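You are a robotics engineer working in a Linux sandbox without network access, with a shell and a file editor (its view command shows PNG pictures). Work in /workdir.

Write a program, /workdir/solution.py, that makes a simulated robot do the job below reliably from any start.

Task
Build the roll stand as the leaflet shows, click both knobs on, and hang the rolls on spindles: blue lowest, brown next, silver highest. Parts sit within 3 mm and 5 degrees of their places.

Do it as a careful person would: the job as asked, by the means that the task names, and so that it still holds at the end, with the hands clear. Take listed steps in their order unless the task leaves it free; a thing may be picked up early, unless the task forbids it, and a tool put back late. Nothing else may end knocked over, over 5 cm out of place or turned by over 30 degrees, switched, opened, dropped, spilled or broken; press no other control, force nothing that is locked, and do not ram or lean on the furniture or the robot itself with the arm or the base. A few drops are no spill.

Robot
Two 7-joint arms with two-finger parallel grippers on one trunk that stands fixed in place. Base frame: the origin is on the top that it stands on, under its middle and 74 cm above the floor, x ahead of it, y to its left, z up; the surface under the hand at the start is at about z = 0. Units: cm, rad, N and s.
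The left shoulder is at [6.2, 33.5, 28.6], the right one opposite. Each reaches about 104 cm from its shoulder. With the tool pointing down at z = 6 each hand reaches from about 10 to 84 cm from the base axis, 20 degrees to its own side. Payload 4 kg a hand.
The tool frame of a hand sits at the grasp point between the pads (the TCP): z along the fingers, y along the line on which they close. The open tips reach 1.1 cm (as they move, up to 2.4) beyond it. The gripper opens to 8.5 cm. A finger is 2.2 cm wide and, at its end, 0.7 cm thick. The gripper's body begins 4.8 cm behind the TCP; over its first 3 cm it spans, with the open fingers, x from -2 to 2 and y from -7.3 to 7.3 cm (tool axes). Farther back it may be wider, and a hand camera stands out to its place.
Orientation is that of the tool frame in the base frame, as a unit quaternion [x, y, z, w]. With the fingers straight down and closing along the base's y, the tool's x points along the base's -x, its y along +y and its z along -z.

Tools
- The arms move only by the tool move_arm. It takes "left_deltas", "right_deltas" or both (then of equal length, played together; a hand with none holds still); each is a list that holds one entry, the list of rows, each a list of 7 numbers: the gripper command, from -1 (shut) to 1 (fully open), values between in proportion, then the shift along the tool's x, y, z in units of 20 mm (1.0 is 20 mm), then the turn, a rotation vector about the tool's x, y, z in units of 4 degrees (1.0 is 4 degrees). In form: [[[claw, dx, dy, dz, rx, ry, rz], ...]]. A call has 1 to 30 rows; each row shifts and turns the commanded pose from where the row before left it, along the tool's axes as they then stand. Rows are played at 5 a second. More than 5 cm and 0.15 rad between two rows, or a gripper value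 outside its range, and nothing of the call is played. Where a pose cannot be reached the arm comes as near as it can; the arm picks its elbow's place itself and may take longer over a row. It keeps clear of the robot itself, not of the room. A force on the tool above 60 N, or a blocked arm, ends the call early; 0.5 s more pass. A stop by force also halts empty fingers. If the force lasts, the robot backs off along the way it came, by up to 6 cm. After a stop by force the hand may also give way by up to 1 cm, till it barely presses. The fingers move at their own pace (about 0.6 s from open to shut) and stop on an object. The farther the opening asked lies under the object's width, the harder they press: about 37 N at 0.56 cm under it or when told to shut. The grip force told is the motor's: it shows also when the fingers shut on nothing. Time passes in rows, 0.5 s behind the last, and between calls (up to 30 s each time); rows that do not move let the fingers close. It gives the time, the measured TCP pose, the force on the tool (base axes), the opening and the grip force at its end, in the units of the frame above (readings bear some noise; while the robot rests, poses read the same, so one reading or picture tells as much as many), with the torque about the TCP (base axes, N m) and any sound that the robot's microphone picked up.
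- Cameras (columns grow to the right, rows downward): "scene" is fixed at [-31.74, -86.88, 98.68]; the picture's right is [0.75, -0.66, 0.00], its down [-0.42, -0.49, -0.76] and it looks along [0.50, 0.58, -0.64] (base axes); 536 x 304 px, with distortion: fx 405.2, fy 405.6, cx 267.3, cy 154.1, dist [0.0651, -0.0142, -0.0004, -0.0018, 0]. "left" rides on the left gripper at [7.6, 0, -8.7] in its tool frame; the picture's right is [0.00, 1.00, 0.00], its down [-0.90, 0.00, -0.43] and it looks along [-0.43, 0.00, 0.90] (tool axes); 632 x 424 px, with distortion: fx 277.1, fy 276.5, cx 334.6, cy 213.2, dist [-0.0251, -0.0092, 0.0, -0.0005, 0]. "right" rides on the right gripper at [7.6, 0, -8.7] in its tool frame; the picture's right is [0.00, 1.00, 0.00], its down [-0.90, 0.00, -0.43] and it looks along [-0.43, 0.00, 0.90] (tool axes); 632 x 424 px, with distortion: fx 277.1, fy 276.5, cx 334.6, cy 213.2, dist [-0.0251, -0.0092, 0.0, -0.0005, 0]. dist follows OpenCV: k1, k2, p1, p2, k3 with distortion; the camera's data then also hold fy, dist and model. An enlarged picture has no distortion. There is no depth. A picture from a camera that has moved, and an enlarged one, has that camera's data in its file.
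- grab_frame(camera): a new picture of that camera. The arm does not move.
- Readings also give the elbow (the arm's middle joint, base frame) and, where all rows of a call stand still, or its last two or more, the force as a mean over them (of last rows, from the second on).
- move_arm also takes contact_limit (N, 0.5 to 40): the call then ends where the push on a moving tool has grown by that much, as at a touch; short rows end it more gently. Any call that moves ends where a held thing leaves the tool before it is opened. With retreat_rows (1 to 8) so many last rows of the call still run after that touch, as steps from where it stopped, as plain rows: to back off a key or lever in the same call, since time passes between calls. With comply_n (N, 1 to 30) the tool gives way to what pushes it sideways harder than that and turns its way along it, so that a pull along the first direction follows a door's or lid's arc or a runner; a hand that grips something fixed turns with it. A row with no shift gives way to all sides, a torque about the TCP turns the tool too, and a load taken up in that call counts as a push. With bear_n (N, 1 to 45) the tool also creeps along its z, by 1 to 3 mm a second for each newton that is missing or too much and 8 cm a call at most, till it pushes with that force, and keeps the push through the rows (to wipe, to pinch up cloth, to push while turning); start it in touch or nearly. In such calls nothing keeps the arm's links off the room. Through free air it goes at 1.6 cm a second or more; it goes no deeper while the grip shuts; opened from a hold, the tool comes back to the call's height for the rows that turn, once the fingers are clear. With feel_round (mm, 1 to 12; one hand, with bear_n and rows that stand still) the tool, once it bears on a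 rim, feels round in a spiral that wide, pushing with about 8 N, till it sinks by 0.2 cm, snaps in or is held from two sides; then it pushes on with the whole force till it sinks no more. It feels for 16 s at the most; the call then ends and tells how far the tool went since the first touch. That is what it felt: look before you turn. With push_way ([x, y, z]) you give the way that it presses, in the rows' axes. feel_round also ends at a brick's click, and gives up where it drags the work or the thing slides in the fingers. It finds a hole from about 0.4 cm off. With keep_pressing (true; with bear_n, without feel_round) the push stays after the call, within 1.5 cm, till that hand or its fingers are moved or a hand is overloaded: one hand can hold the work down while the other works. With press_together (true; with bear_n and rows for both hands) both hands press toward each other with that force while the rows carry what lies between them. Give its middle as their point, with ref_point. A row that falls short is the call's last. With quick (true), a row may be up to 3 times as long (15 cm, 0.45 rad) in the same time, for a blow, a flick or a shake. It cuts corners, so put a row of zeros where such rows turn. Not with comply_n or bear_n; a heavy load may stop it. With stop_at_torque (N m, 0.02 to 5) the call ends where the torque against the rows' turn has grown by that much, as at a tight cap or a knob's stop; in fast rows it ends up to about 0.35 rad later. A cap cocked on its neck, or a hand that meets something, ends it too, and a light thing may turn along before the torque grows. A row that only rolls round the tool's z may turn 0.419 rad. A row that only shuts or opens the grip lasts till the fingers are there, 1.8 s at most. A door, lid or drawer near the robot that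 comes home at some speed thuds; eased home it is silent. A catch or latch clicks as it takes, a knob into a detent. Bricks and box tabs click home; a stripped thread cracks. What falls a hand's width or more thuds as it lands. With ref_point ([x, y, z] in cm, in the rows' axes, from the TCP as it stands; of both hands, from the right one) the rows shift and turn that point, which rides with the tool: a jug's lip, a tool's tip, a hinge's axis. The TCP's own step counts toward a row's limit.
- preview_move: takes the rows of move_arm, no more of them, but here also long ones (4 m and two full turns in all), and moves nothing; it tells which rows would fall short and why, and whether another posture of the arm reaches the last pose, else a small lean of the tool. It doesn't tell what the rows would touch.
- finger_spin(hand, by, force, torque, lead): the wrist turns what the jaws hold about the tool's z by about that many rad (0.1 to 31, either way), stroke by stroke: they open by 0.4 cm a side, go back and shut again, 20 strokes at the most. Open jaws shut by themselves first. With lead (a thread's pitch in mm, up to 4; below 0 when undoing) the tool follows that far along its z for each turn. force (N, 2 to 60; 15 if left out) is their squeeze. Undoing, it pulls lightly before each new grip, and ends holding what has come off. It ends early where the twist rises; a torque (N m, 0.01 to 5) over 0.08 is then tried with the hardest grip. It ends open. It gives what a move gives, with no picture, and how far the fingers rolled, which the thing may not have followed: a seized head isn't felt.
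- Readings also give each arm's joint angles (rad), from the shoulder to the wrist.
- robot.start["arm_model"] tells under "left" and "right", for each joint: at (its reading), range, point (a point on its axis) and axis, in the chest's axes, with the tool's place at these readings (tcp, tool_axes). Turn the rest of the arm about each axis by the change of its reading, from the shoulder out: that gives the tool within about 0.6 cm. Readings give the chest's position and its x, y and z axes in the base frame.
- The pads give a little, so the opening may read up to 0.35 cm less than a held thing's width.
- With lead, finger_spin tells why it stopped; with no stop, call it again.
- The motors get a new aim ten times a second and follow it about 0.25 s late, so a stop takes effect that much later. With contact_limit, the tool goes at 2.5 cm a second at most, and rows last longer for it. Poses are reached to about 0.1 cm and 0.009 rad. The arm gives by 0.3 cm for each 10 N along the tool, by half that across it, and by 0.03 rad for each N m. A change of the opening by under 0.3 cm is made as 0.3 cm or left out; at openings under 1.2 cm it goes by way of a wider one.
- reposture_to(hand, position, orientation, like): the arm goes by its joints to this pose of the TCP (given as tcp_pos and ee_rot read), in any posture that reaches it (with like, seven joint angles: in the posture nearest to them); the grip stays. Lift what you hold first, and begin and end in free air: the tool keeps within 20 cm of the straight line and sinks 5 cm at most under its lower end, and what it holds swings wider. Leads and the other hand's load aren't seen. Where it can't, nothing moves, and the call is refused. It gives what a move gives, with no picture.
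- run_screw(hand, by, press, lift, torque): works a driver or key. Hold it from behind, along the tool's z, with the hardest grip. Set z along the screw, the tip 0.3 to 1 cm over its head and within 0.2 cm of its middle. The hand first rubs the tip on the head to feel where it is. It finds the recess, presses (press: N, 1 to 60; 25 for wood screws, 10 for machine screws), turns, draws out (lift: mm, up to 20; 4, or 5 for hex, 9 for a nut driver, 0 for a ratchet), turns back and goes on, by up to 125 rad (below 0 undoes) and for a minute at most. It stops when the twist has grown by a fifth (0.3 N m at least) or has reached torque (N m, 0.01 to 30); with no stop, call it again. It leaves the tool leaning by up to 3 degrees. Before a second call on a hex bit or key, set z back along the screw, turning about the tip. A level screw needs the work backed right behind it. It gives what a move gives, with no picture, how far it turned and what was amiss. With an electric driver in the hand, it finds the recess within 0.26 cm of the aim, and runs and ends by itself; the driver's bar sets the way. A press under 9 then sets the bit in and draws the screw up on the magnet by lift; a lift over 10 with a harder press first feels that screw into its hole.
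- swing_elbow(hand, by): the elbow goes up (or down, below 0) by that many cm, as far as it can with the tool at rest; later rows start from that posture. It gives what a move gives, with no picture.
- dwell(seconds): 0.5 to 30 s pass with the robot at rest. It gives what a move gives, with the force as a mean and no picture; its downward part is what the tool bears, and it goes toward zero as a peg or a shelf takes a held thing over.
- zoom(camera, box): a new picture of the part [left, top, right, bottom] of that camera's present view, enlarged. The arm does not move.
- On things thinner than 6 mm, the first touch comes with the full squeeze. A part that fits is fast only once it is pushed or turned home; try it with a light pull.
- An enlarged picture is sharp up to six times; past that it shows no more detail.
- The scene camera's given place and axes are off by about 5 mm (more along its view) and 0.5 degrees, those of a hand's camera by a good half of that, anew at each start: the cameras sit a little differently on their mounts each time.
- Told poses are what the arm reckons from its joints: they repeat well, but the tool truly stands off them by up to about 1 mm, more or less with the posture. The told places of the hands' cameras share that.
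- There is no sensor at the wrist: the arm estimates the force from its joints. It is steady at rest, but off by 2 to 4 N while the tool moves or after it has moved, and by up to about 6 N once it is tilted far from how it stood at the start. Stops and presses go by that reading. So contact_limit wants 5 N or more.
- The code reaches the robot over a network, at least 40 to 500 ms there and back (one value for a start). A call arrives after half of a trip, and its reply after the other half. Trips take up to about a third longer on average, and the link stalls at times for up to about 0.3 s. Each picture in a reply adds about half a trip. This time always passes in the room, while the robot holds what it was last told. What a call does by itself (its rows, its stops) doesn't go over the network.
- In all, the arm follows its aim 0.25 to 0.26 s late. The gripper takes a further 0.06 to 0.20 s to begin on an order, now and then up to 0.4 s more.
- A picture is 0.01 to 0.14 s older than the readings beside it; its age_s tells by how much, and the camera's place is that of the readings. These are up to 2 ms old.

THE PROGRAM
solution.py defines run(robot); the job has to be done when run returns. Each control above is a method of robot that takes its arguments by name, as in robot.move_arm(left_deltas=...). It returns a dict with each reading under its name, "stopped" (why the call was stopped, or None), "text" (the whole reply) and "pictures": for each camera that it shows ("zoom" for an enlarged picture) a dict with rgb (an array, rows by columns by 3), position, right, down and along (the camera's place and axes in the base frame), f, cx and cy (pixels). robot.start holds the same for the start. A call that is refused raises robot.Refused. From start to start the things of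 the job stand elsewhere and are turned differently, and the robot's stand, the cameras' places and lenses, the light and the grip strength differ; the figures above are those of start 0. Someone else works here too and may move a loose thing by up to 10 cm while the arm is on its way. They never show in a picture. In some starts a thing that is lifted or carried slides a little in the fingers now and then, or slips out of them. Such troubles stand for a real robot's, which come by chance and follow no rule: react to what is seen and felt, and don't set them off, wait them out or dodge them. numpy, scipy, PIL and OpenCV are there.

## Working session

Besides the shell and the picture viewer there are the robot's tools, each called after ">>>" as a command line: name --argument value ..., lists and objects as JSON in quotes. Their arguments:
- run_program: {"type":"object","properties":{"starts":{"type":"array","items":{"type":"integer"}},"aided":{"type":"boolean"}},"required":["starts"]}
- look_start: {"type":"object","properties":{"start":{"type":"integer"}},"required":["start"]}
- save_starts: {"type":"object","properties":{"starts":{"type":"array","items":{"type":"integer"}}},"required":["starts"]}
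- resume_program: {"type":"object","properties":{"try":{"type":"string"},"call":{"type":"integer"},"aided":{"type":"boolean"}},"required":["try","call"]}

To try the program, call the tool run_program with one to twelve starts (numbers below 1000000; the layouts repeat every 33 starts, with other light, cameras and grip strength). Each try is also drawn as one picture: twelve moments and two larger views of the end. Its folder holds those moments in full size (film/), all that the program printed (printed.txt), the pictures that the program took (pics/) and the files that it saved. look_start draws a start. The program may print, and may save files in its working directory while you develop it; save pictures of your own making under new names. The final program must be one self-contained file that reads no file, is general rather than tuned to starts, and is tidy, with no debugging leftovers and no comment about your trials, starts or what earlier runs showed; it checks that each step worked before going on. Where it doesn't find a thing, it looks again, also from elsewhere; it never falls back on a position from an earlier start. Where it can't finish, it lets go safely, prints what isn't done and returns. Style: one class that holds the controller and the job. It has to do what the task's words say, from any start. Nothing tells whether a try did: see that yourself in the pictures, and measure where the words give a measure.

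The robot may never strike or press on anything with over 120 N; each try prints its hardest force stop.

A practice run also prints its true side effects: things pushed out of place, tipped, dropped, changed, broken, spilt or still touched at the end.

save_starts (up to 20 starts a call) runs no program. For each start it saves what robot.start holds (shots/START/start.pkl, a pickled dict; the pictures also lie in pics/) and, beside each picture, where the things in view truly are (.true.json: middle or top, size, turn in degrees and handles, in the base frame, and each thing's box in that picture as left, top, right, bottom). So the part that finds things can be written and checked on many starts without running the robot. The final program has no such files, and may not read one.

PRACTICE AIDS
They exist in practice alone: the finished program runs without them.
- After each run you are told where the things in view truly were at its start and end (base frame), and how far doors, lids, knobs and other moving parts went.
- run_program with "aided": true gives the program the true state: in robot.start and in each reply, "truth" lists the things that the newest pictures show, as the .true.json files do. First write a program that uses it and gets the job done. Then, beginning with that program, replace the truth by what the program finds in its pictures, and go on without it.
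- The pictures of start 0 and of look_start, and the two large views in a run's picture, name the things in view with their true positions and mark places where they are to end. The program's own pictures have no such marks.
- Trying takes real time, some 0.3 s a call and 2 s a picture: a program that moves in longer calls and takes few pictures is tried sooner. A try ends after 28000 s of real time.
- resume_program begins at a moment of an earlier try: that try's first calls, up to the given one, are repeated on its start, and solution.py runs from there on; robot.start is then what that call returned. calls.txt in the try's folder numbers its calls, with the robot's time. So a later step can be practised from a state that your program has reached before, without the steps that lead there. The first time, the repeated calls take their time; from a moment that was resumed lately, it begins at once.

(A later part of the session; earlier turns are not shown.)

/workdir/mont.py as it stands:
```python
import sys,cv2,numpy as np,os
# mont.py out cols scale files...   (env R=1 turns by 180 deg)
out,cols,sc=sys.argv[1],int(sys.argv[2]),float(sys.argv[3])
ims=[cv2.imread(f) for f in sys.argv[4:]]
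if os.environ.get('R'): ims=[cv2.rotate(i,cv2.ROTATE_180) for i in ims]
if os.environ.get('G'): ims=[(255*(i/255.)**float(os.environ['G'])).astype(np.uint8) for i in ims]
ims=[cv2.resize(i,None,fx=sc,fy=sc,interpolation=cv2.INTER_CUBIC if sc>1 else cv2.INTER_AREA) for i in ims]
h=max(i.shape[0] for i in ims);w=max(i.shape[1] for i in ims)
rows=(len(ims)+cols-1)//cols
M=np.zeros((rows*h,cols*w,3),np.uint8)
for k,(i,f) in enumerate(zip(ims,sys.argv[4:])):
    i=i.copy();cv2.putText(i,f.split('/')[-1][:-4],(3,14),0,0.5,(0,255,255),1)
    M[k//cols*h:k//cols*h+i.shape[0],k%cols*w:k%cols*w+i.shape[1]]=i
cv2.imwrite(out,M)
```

>>> run_program --starts '[899,941,976,1010,1050,1086]'

```text
start 899: the program ran to its end; ended at 1057 s after 493 calls; force stops 0; side effects: none; picture: runs/042_start899/film.png
truly, at the start (base frame, cm): roll stand base middle [29.5, -1.3, 1.0], turned -88.0 degrees; stepped end panel middle [39.0, 31.9, 8.9], turned -88.0 degrees; stepped end panel middle [43.7, 32.1, 8.9], turned -88.0 degrees; roll spindle middle [23.7, -37.0, 2.6], turned -90.0 degrees; small freezer bag roll middle [26.5, 31.5, 3.8], turned -88.0 degrees; roll spindle middle [28.5, -37.0, 2.6], turned -90.0 degrees; small parchment roll middle [33.8, 31.7, 3.9], turned -88.0 degrees; roll spindle middle [33.3, -37.0, 2.6], turned -90.0 degrees; small foil roll middle [10.7, 20.8, 2.4], turned -12.0 degrees; notched rail middle [43.8, -37.0, 2.5], turned -90.0 degrees; tie bar middle [38.6, -37.0, 2.3], turned -90.0 degrees; stud knob middle [16.2, -28.5, 2.1], turned -84.0 degrees; stud knob middle [10.9, -24.7, 1.1], turned 18.0 degrees; roll stand leaflet middle [58.0, 1.2, 13.3], turned -89.0 degrees; grey draining board middle [31.0, -37.0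, 1.2], turned -90.0 degrees; grey draining board middle [30.5, 31.6, 1.8], turned -88.0 degrees
truly, at the end (base frame, cm): roll stand base middle [29.5, -1.3, 1.0], turned -88.0 degrees; stepped end panel middle [29.0, 10.0, 8.9], turned -177.0 degrees; stepped end panel middle [30.0, -12.5, 8.9], turned -178.0 degrees; roll spindle middle [35.0, -1.0, 6.3], turned -87.0 degrees; small freezer bag roll middle [34.8, -1.1, 5.7], turned -87.0 degrees; roll spindle middle [29.6, -1.2, 8.3], turned 93.0 degrees; small parchment roll middle [29.6, -1.2, 7.7], turned 93.0 degrees; roll spindle middle [24.1, -1.5, 10.3], turned -87.0 degrees; small foil roll middle [24.1, -1.5, 9.7], turned 92.0 degrees; notched rail middle [38.7, -0.9, 4.7], turned -88.0 degrees; tie bar middle [20.3, -1.7, 15.1], turned -87.0 degrees; stud knob middle [20.7, -12.9, 16.6], turned -81.0 degrees; stud knob middle [19.7, 9.5, 16.6], turned 22.0 degrees; roll stand leaflet middle [58.0, 1.2, 13.3], turned -89.0 degrees; grey draining board middle [31.0, -37.0, 1.2], turned -90.0 degrees; grey draining board middle [30.5, 31.6, 1.8], turned -88.0 degrees
Trouble: the silver slipped out of the right hand.
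The stand is built and the three rolls hang on it.

start 941: the program ran to its end; ended at 1939 s after 753 calls; force stops 0; side effects: none; picture: runs/042_start941/film.png
truly, at the start (base frame, cm): roll stand base middle [35.7, 21.9, 1.0], turned -89.0 degrees; stepped end panel middle [44.5, 55.0, 8.9], turned -90.0 degrees; stepped end panel middle [49.2, 55.0, 8.9], turned -90.0 degrees; roll spindle middle [28.6, -11.7, 2.6], turned -89.0 degrees; small freezer bag roll middle [32.0, 55.0, 3.8], turned -90.0 degrees; roll spindle middle [33.4, -11.6, 2.6], turned -89.0 degrees; small parchment roll middle [39.3, 55.0, 3.9], turned -90.0 degrees; roll spindle middle [38.1, -11.5, 2.6], turned -89.0 degrees; small foil roll middle [14.5, 49.8, 1.7], turned 115.0 degrees; notched rail middle [48.7, -11.3, 2.5], turned -89.0 degrees; tie bar middle [43.5, -11.4, 2.3], turned -89.0 degrees; stud knob middle [10.5, 1.9, 1.1], turned 46.0 degrees; stud knob middle [16.6, 1.0, 1.1], turned 71.0 degrees; grey draining board middle [35.9, -11.6, 1.2], turned -89.0 degrees; grey draining board middle [36.0, 55.0, 1.8], turned -90.0 degrees; roll stand leaflet middle [62.5, 21.5, 13.3], turned -90.0 degrees
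truly, at the end (base frame, cm): roll stand base middle [35.6, 22.1, 1.0], turned -90.0 degrees; stepped end panel middle [35.6, 33.4, 8.9], turned -180.0 degrees; stepped end panel middle [35.7, 10.8, 8.9], turned -180.0 degrees; roll spindle middle [41.1, 22.3, 6.3], turned -90.0 degrees; small freezer bag roll middle [41.2, 22.3, 5.7], turned -90.0 degrees; roll spindle middle [35.6, 22.2, 8.3], turned -90.0 degrees; small parchment roll middle [35.7, 22.1, 7.7], turned -90.0 degrees; roll spindle middle [30.1, 22.2, 10.3], turned -90.0 degrees; small foil roll middle [30.1, 22.2, 9.7], turned 90.0 degrees; notched rail middle [44.9, 22.1, 4.7], turned -90.0 degrees; tie bar middle [26.3, 22.1, 15.1], turned -90.0 degrees; stud knob middle [26.2, 33.4, 16.6], turned -27.0 degrees; roll stand leaflet middle [62.5, 21.5, 13.3], turned -90.0 degrees; grey draining board middle [35.9, -11.6, 1.2], turned -89.0 degrees; grey draining board middle [36.0, 55.0, 1.8], turned -90.0 degrees
Trouble: the knob 2 cannot be put in as it was held.
Trouble: the knob 2 slipped out of the left hand.
Trouble: the knob 1 slipped out of the left hand.
Trouble: the knob 1 cannot be put in as it was held.
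Trouble: the knob 1 slipped out of the right hand.
Trouble: the knob 1 is nowhere to be seen.
Trouble: no hand could take the knob 1 where it lay.
Trouble: the blue slipped out of the left hand.
The stand is built and the three rolls hang on it.

start 976: the program ran to its end; ended at 865 s after 445 calls; force stops 0; side effects: none; picture: runs/042_start976/film.png
truly, at the start (base frame, cm): roll stand base middle [37.3, 1.5, 1.0], turned -78.0 degrees; stepped end panel middle [44.5, 35.0, 8.9], turned -90.0 degrees; stepped end panel middle [49.2, 35.0, 8.9], turned -90.0 degrees; roll spindle middle [28.7, -32.0, 2.6], turned -90.0 degrees; small freezer bag roll middle [32.0, 35.0, 3.8], turned -90.0 degrees; roll spindle middle [33.5, -32.0, 2.6], turned -90.0 degrees; small parchment roll middle [39.3, 35.0, 3.9], turned -90.0 degrees; roll spindle middle [38.3, -32.0, 2.6], turned -90.0 degrees; small foil roll middle [18.7, 42.3, 1.7], turned -90.0 degrees; notched rail middle [48.8, -32.0, 2.5], turned -90.0 degrees; tie bar middle [43.6, -32.0, 2.3], turned -90.0 degrees; stud knob middle [22.0, -36.5, 2.1], turned 24.0 degrees; grey draining board middle [36.0, -32.0, 1.2], turned -90.0 degrees; roll stand leaflet middle [62.6, 5.0, 13.3], turned -89.0 degrees; grey draining board middle [36.0, 35.0, 1.8], turned -90.0 degrees
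truly, at the end (base frame, cm): roll stand base middle [37.3, 1.5, 1.0], turned -78.0 degrees; stepped end panel middle [35.0, 12.5, 8.9], turned -168.0 degrees; stepped end panel middle [39.7, -9.6, 8.9], turned -168.0 degrees; roll spindle middle [37.4, 1.4, 8.3], turned -78.0 degrees; small freezer bag roll middle [42.5, 2.6, 5.7], turned -78.0 degrees; roll spindle middle [42.6, 2.6, 6.3], turned -78.0 degrees; small parchment roll middle [37.5, 1.5, 7.7], turned -78.0 degrees; roll spindle middle [31.9, 0.4, 10.3], turned -78.0 degrees; small foil roll middle [32.0, 0.4, 9.7], turned 102.0 degrees; notched rail middle [46.4, 3.4, 4.7], turned -78.0 degrees; tie bar middle [28.2, -0.5, 15.1], turned -78.0 degrees; stud knob middle [30.5, -11.6, 16.6], turned -131.0 degrees; stud knob middle [25.8, 10.6, 16.6], turned 41.0 degrees; roll stand leaflet middle [62.6, 5.0, 13.3], turned -89.0 degrees; grey draining board middle [36.0, -32.0, 1.2], turned -90.0 degrees; grey draining board middle [36.0, 35.0, 1.8], turned -90.0 degrees
The stand is built and the three rolls hang on it.

start 1010: the program ran to its end; ended at 917 s after 447 calls; force stops 0; side effects: none; picture: runs/042_start1010/film.png
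truly, at the start (base frame, cm): roll stand base middle [29.0, 11.9, 1.0], turned -161.0 degrees; stepped end panel middle [44.5, 45.0, 8.9], turned -90.0 degrees; stepped end panel middle [49.2, 45.0, 8.9], turned -90.0 degrees; roll spindle middle [28.7, -22.0, 2.6], turned -90.0 degrees; small freezer bag roll middle [32.0, 45.0, 3.8], turned -90.0 degrees; roll spindle middle [33.5, -22.0, 2.6], turned -90.0 degrees; small parchment roll middle [39.3, 45.0, 3.9], turned -90.0 degrees; roll spindle middle [38.3, -22.0, 2.6], turned -90.0 degrees; small foil roll middle [15.8, 38.2, 1.7], turned -93.0 degrees; notched rail middle [48.8, -22.0, 2.5], turned -90.0 degrees; tie bar middle [43.6, -22.0, 2.3], turned -90.0 degrees; stud knob middle [18.7, -7.3, 1.1], turned -139.0 degrees; stud knob middle [9.2, -18.7, 1.1], turned 70.0 degrees; grey draining board middle [36.0, -22.0, 1.2], turned -90.0 degrees; roll stand leaflet middle [62.9, 5.2, 13.3], turned -89.0 degrees; grey draining board middle [36.0, 45.0, 1.8], turned -90.0 degrees
truly, at the end (base frame, cm): roll stand base middle [29.0, 11.9, 1.0], turned -161.0 degrees; stepped end panel middle [39.7, 15.6, 8.9], turned 109.0 degrees; stepped end panel middle [18.4, 8.1, 8.9], turned 109.0 degrees; roll spindle middle [30.8, 6.7, 6.3], turned -160.0 degrees; small freezer bag roll middle [30.8, 6.6, 5.7], turned 20.0 degrees; roll spindle middle [29.1, 12.0, 8.3], turned -161.0 degrees; small parchment roll middle [29.1, 12.1, 7.7], turned 20.0 degrees; roll spindle middle [27.3, 17.1, 10.3], turned -161.0 degrees; small foil roll middle [27.3, 17.0, 9.7], turned -161.0 degrees; notched rail middle [32.1, 3.2, 4.7], turned -160.0 degrees; tie bar middle [25.9, 20.6, 15.1], turned -160.0 degrees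; stud knob middle [36.6, 24.5, 16.6], turned -91.0 degrees; stud knob middle [15.3, 17.0, 16.6], turned 1.0 degrees; grey draining board middle [36.0, -22.0, 1.2], turned -90.0 degrees; roll stand leaflet middle [62.9, 5.2, 13.3], turned -89.0 degrees; grey draining board middle [36.0, 45.0, 1.8], turned -90.0 degrees
Trouble: the left hand has no proper hold on the knob 1 (0.0).
The stand is built and the three rolls hang on it.

start 1050: the program ran to its end; ended at 1057 s after 494 calls; force stops 0; side effects: none; picture: runs/042_start1050/film.png
truly, at the start (base frame, cm): roll stand base middle [32.8, -7.6, 1.0], turned -2.0 degrees; stepped end panel middle [44.5, 25.0, 8.9], turned -90.0 degrees; stepped end panel middle [49.2, 25.0, 8.9], turned -90.0 degrees; roll spindle middle [28.5, -43.2, 2.6], turned -91.0 degrees; small freezer bag roll middle [32.0, 25.0, 3.8], turned -90.0 degrees; roll spindle middle [33.3, -43.3, 2.6], turned -91.0 degrees; small parchment roll middle [39.3, 25.0, 3.9], turned -90.0 degrees; roll spindle middle [38.1, -43.3, 2.6], turned -91.0 degrees; small foil roll middle [12.7, 9.3, 1.7], turned 83.0 degrees; notched rail middle [48.6, -43.4, 2.5], turned -91.0 degrees; tie bar middle [43.4, -43.4, 2.3], turned -91.0 degrees; stud knob middle [15.0, -32.3, 1.1], turned 69.0 degrees; stud knob middle [16.7, -39.6, 1.1], turned 42.0 degrees; grey draining board middle [35.8, -43.3, 1.2], turned -91.0 degrees; roll stand leaflet middle [62.5, -8.5, 13.3], turned -90.0 degrees
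truly, at the end (base frame, cm): roll stand base middle [32.8, -7.6, 1.0], turned -2.0 degrees; stepped end panel middle [21.4, -7.2, 8.9], turned -92.0 degrees; stepped end panel middle [44.1, -8.1, 8.9], turned -92.0 degrees; roll spindle middle [32.9, -2.2, 6.3], turned 178.0 degrees; small freezer bag roll middle [33.0, -2.1, 5.7], turned 178.0 degrees; roll spindle middle [32.6, -13.2, 10.3], turned -2.0 degrees; small parchment roll middle [32.7, -7.6, 7.7], turned 178.0 degrees; roll spindle middle [32.6, -7.7, 8.3], turned -2.0 degrees; small foil roll middle [32.5, -13.1, 9.7], turned -2.0 degrees; notched rail middle [33.1, 1.5, 4.7], turned -2.0 degrees; tie bar middle [32.3, -17.0, 15.1], turned -2.0 degrees; stud knob middle [43.7, -17.5, 16.6], turned 157.0 degrees; grey draining board middle [36.0, 25.0, 1.8], turned -90.0 degrees; roll stand leaflet middle [62.5, -8.5, 13.3], turned -90.0 degrees
Trouble: the silver is not where it was.
The stand is built and the three rolls hang on it.

start 1086: the program ran to its end; ended at 903 s after 457 calls; force stops 0; side effects: none; picture: runs/042_start1086/film.png
truly, at the start (base frame, cm): roll stand base middle [34.3, 10.0, 1.0], turned -18.0 degrees; stepped end panel middle [38.6, 45.5, 8.9], turned -95.0 degrees; stepped end panel middle [43.3, 45.2, 8.9], turned -95.0 degrees; roll spindle middle [27.7, -24.9, 2.6], turned -89.0 degrees; small freezer bag roll middle [26.1, 46.5, 3.8], turned -95.0 degrees; roll spindle middle [32.5, -24.8, 2.6], turned -89.0 degrees; small parchment roll middle [33.4, 46.0, 3.9], turned -95.0 degrees; roll spindle middle [37.3, -24.7, 2.6], turned -89.0 degrees; small foil roll middle [8.1, 43.5, 2.3], turned 9.0 degrees; notched rail middle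 [47.8, -24.5, 2.5], turned -89.0 degrees; tie bar middle [42.6, -24.6, 2.3], turned -89.0 degrees; stud knob middle [22.2, -10.5, 2.1], turned -166.0 degrees; stud knob middle [5.3, -22.9, 1.1], turned -178.0 degrees; roll stand leaflet middle [61.8, 13.6, 13.3], turned -90.0 degrees; grey draining board middle [35.0, -24.8, 1.2], turned -89.0 degrees
truly, at the end (base frame, cm): roll stand base middle [34.3, 10.0, 1.0], turned -18.0 degrees; stepped end panel middle [23.6, 13.5, 8.9], turned -108.0 degrees; stepped end panel middle [45.1, 6.7, 8.9], turned -108.0 degrees; roll spindle middle [36.0, 15.2, 6.3], turned -18.0 degrees; small freezer bag roll middle [36.0, 15.2, 5.7], turned -18.0 degrees; roll spindle middle [34.3, 10.0, 8.3], turned -18.0 degrees; small parchment roll middle [34.4, 10.1, 7.7], turned 163.0 degrees; roll spindle middle [32.7, 4.9, 10.3], turned 163.0 degrees; small foil roll middle [32.7, 4.8, 9.7], turned 163.0 degrees; notched rail middle [37.1, 18.9, 4.7], turned -17.0 degrees; tie bar middle [31.6, 1.2, 15.1], turned -18.0 degrees; stud knob middle [42.3, -2.3, 16.6], turned -154.0 degrees; stud knob middle [20.7, 4.5, 16.6], turned -167.0 degrees; roll stand leaflet middle [61.8, 13.6, 13.3], turned -90.0 degrees; grey draining board middle [35.0, -24.8, 1.2], turned -89.0 degrees; grey draining board middle [30.1, 46.2, 1.8], turned -95.0 degrees
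The stand is built and the three rolls hang on it.
```

```bash
cd /workdir && cat > ends4.txt <<'EOF'
899|29.5 -1.3 -88|p 29.0 10.0 8.9 -177;p 30.0 -12.5 8.9 -178;s 35.0 -1.0 6.3 -87;U 34.8 -1.1 5.7 -87;s 29.6 -1.2 8.3 93;B 29.6 -1.2 7.7 93;s 24.1 -1.5 10.3 -87;F 24.1 -1.5 9.7 92;r 38.7 -0.9 4.7 -88;t 20.3 -1.7 15.1 -87;k 20.7 -12.9 16.6 0;k 19.7 9.5 16.6 0
941|35.6 22.1 -90|p 35.6 33.4 8.9 -180;p 35.7 10.8 8.9 -180;s 41.1 22.3 6.3 -90;U 41.2 22.3 5.7 -90;s 35.6 22.2 8.3 -90;B 35.7 22.1 7.7 -90;s 30.1 22.2 10.3 -90;F 30.1 22.2 9.7 90;r 44.9 22.1 4.7 -90;t 26.3 22.1 15.1 -90;k 26.2 33.4 16.6 0
976|37.3 1.5 -78|p 35.0 12.5 8.9 -168;p 39.7 -9.6 8.9 -168;s 37.4 1.4 8.3 -78;U 42.5 2.6 5.7 -78;s 42.6 2.6 6.3 -78;B 37.5 1.5 7.7 -78;s 31.9 0.4 10.3 -78;F 32.0 0.4 9.7 102;r 46.4 3.4 4.7 -78;t 28.2 -0.5 15.1 -78;k 30.5 -11.6 16.6 0;k 25.8 10.6 16.6 0
1010|29.0 11.9 -161|p 39.7 15.6 8.9 109;p 18.4 8.1 8.9 109;s 30.8 6.7 6.3 -160;U 30.8 6.6 5.7 20;s 29.1 12.0 8.3 -161;B 29.1 12.1 7.7 20;s 27.3 17.1 10.3 -161;F 27.3 17.0 9.7 -161;r 32.1 3.2 4.7 -160;t 25.9 20.6 15.1 -160;k 36.6 24.5 16.6 0;k 15.3 17.0 16.6 0
1050|32.8 -7.6 -2|p 21.4 -7.2 8.9 -92;p 44.1 -8.1 8.9 -92;s 32.9 -2.2 6.3 178;U 33.0 -2.1 5.7 178;s 32.6 -13.2 10.3 -2;B 32.7 -7.6 7.7 178;s 32.6 -7.7 8.3 -2;F 32.5 -13.1 9.7 -2;r 33.1 1.5 4.7 -2;t 32.3 -17.0 15.1 -2;k 43.7 -17.5 16.6 0
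1086|34.3 10.0 -18|p 23.6 13.5 8.9 -108;p 45.1 6.7 8.9 -108;s 36.0 15.2 6.3 -18;U 36.0 15.2 5.7 -18;s 34.3 10.0 8.3 -18;B 34.4 10.1 7.7 163;s 32.7 4.9 10.3 163;F 32.7 4.8 9.7 163;r 37.1 18.9 4.7 -17;t 31.6 1.2 15.1 -18;k 42.3 -2.3 16.6 0;k 20.7 4.5 16.6 0
EOF
python3 meas.py < ends4.txt; ls runs/042_start941 runs/042_start941/film; ls runs/042_start941/pics | wc -l; grep -c snap runs/042_start*/calls.txt; cat runs/042_start941/printed.txt
```

```text
899 worst 2.0 mm, 1 deg | p0.1 p0.9 s0.8 U2.0 s1.5 B1.4 s1.2 F1.1 r0.5 t0.9 k1.0 k0.8
941 worst 2.0 mm, 0 deg | p0.5 p0.5 s1.8 U2.0 s1.1 B1.0 s1.3 F1.3 r1.2 t0.4 k0.7
976 worst 2.0 mm, 0 deg | p0.7 p0.7 s1.5 U1.9 s1.0 B2.0 s0.7 F0.9 r1.1 t0.7 k1.3 k0.6
1010 worst 2.2 mm, 1 deg | p0.7 p0.8 s0.6 U1.2 s1.5 B2.2 s1.4 F1.6 r0.7 t0.7 k0.8 k1.0
1050 worst 2.3 mm, 0 deg | p1.2 p0.5 s1.6 U0.3 s1.2 B1.0 s2.3 F0.8 r1.2 t1.7 k1.6
1086 worst 1.6 mm, 1 deg | p1.2 p1.1 s0.8 U0.6 s0.5 B1.4 s1.6 F0.8 r1.4 t1.2 k0.4 k0.5
runs/042_start941:
calls.txt
film
film.png
pics
printed.txt
solution.py

runs/042_start941/film:
00_0s.png
01_75s.png
02_117s.png
03_202s.png
04_318s.png
05_463s.png
06_642s.png
07_891s.png
08_1242s.png
09_1472s.png
10_1736s.png
11_1939s.png
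422
runs/042_start1010/calls.txt:0
runs/042_start1050/calls.txt:0
runs/042_start1086/calls.txt:0
runs/042_start899/calls.txt:0
runs/042_start941/calls.txt:0
runs/042_start976/calls.txt:0
Trouble: the knob 2 cannot be put in as it was held.
Trouble: the knob 2 slipped out of the left hand.
Trouble: the knob 1 slipped out of the left hand.
Trouble: the knob 1 cannot be put in as it was held.
Trouble: the knob 1 slipped out of the right hand.
Trouble: the knob 1 is nowhere to be seen.
Trouble: no hand could take the knob 1 where it lay.
Trouble: the blue slipped out of the left hand.
The stand is built and the three rolls hang on it.
```

View /workdir/runs/042_start941/film.png

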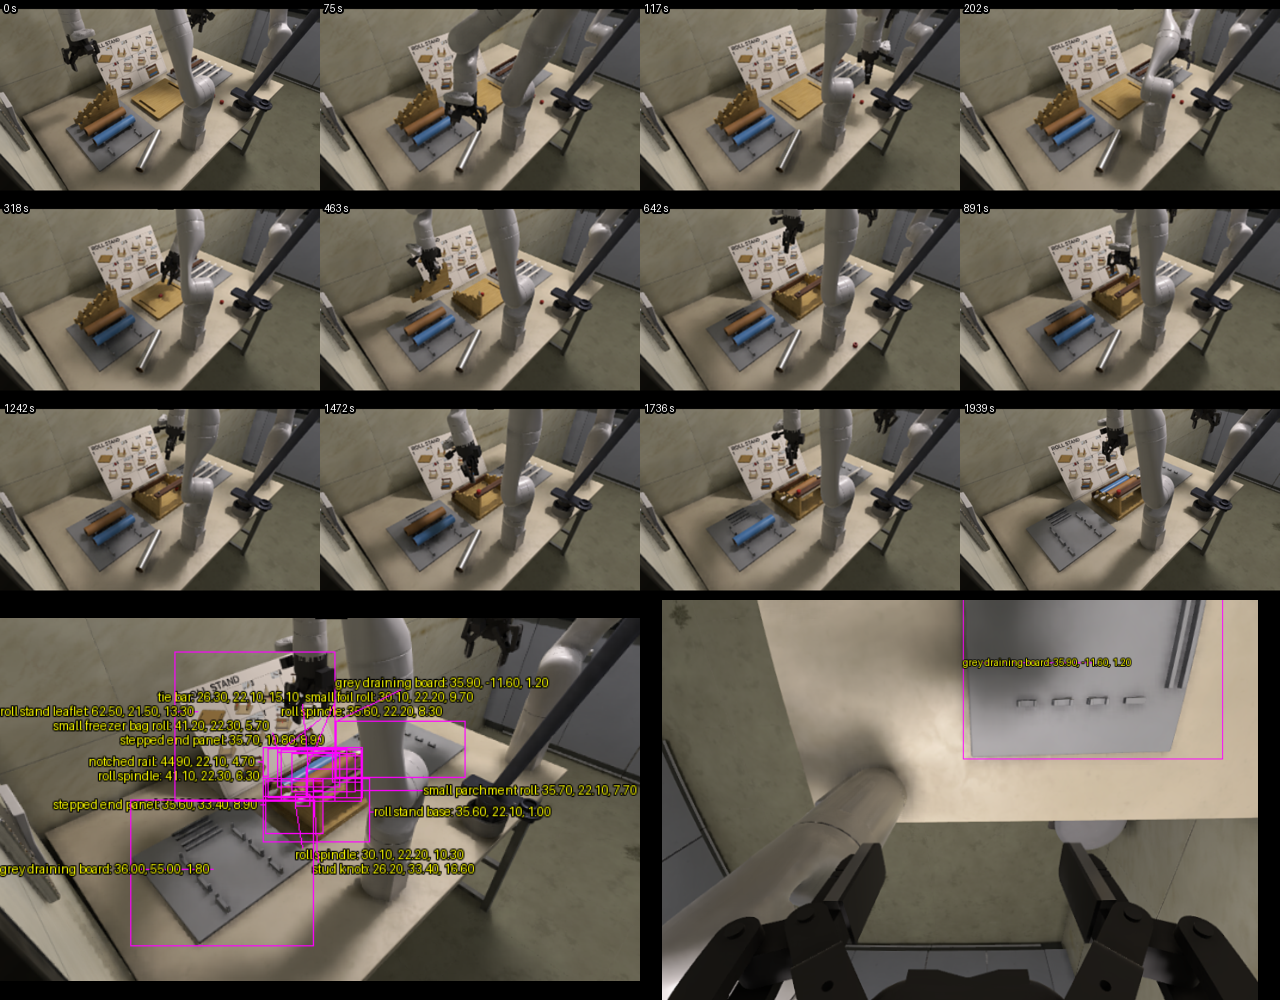

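```bash
cd /workdir && for s in 941 1050; do ls runs/042_start$s/pics | grep png | tail -6; done; python3 mont.py chk42.png 3 0.9 $(ls runs/042_start941/pics/*.png | tail -3) $(ls runs/042_start1050/pics/*.png | tail -3)
```

```text
799_left.png
801_left.png
802_left.png
804_left.png
805_left.png
807_left.png
529_right.png
531_right.png
532_right.png
534_right.png
535_right.png
538_right.png
```

View /workdir/chk42.png

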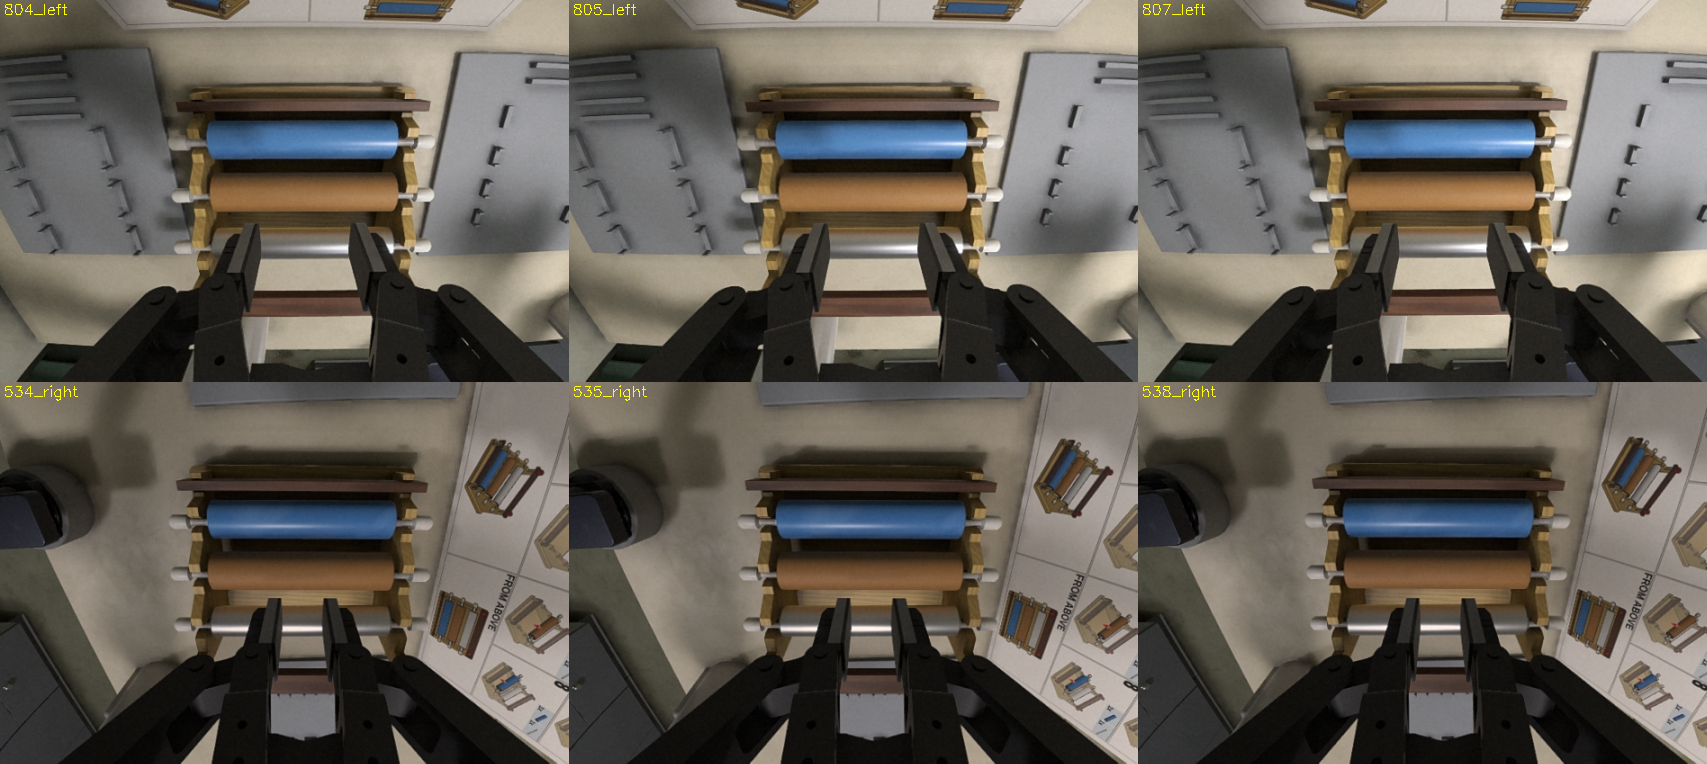

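```bash
cd /workdir && python3 mont.py chk42b.png 6 0.5 $(ls runs/042_start941/pics/*.png | tail -24 | head -18) $(ls runs/042_start1050/pics/*.png | tail -24 | head -18); tail -30 runs/042_start941/calls.txt | cut -c1-150
```

```text
721 1897.3 s grab_frame
722 1898.5 s move_arm
723 1899.7 s move_arm
724 1901.0 s move_arm
725 1902.2 s move_arm
726 1906.5 s move_arm
727 1909.5 s move_arm
728 1909.7 s grab_frame
729 1911.5 s move_arm
730 1911.7 s grab_frame
731 1913.3 s move_arm
732 1916.8 s move_arm
733 1917.1 s grab_frame
734 1919.3 s move_arm
735 1920.6 s move_arm
736 1921.8 s move_arm
737 1922.0 s grab_frame
738 1925.4 s move_arm
739 1925.6 s grab_frame
740 1926.8 s grab_frame
741 1929.1 s move_arm
742 1929.3 s grab_frame
743 1930.6 s grab_frame
744 1931.7 s move_arm
745 1932.0 s grab_frame
746 1933.2 s grab_frame
747 1934.3 s move_arm
748 1934.6 s grab_frame
749 1937.0 s move_arm
750 1938.5 s move_arm
```

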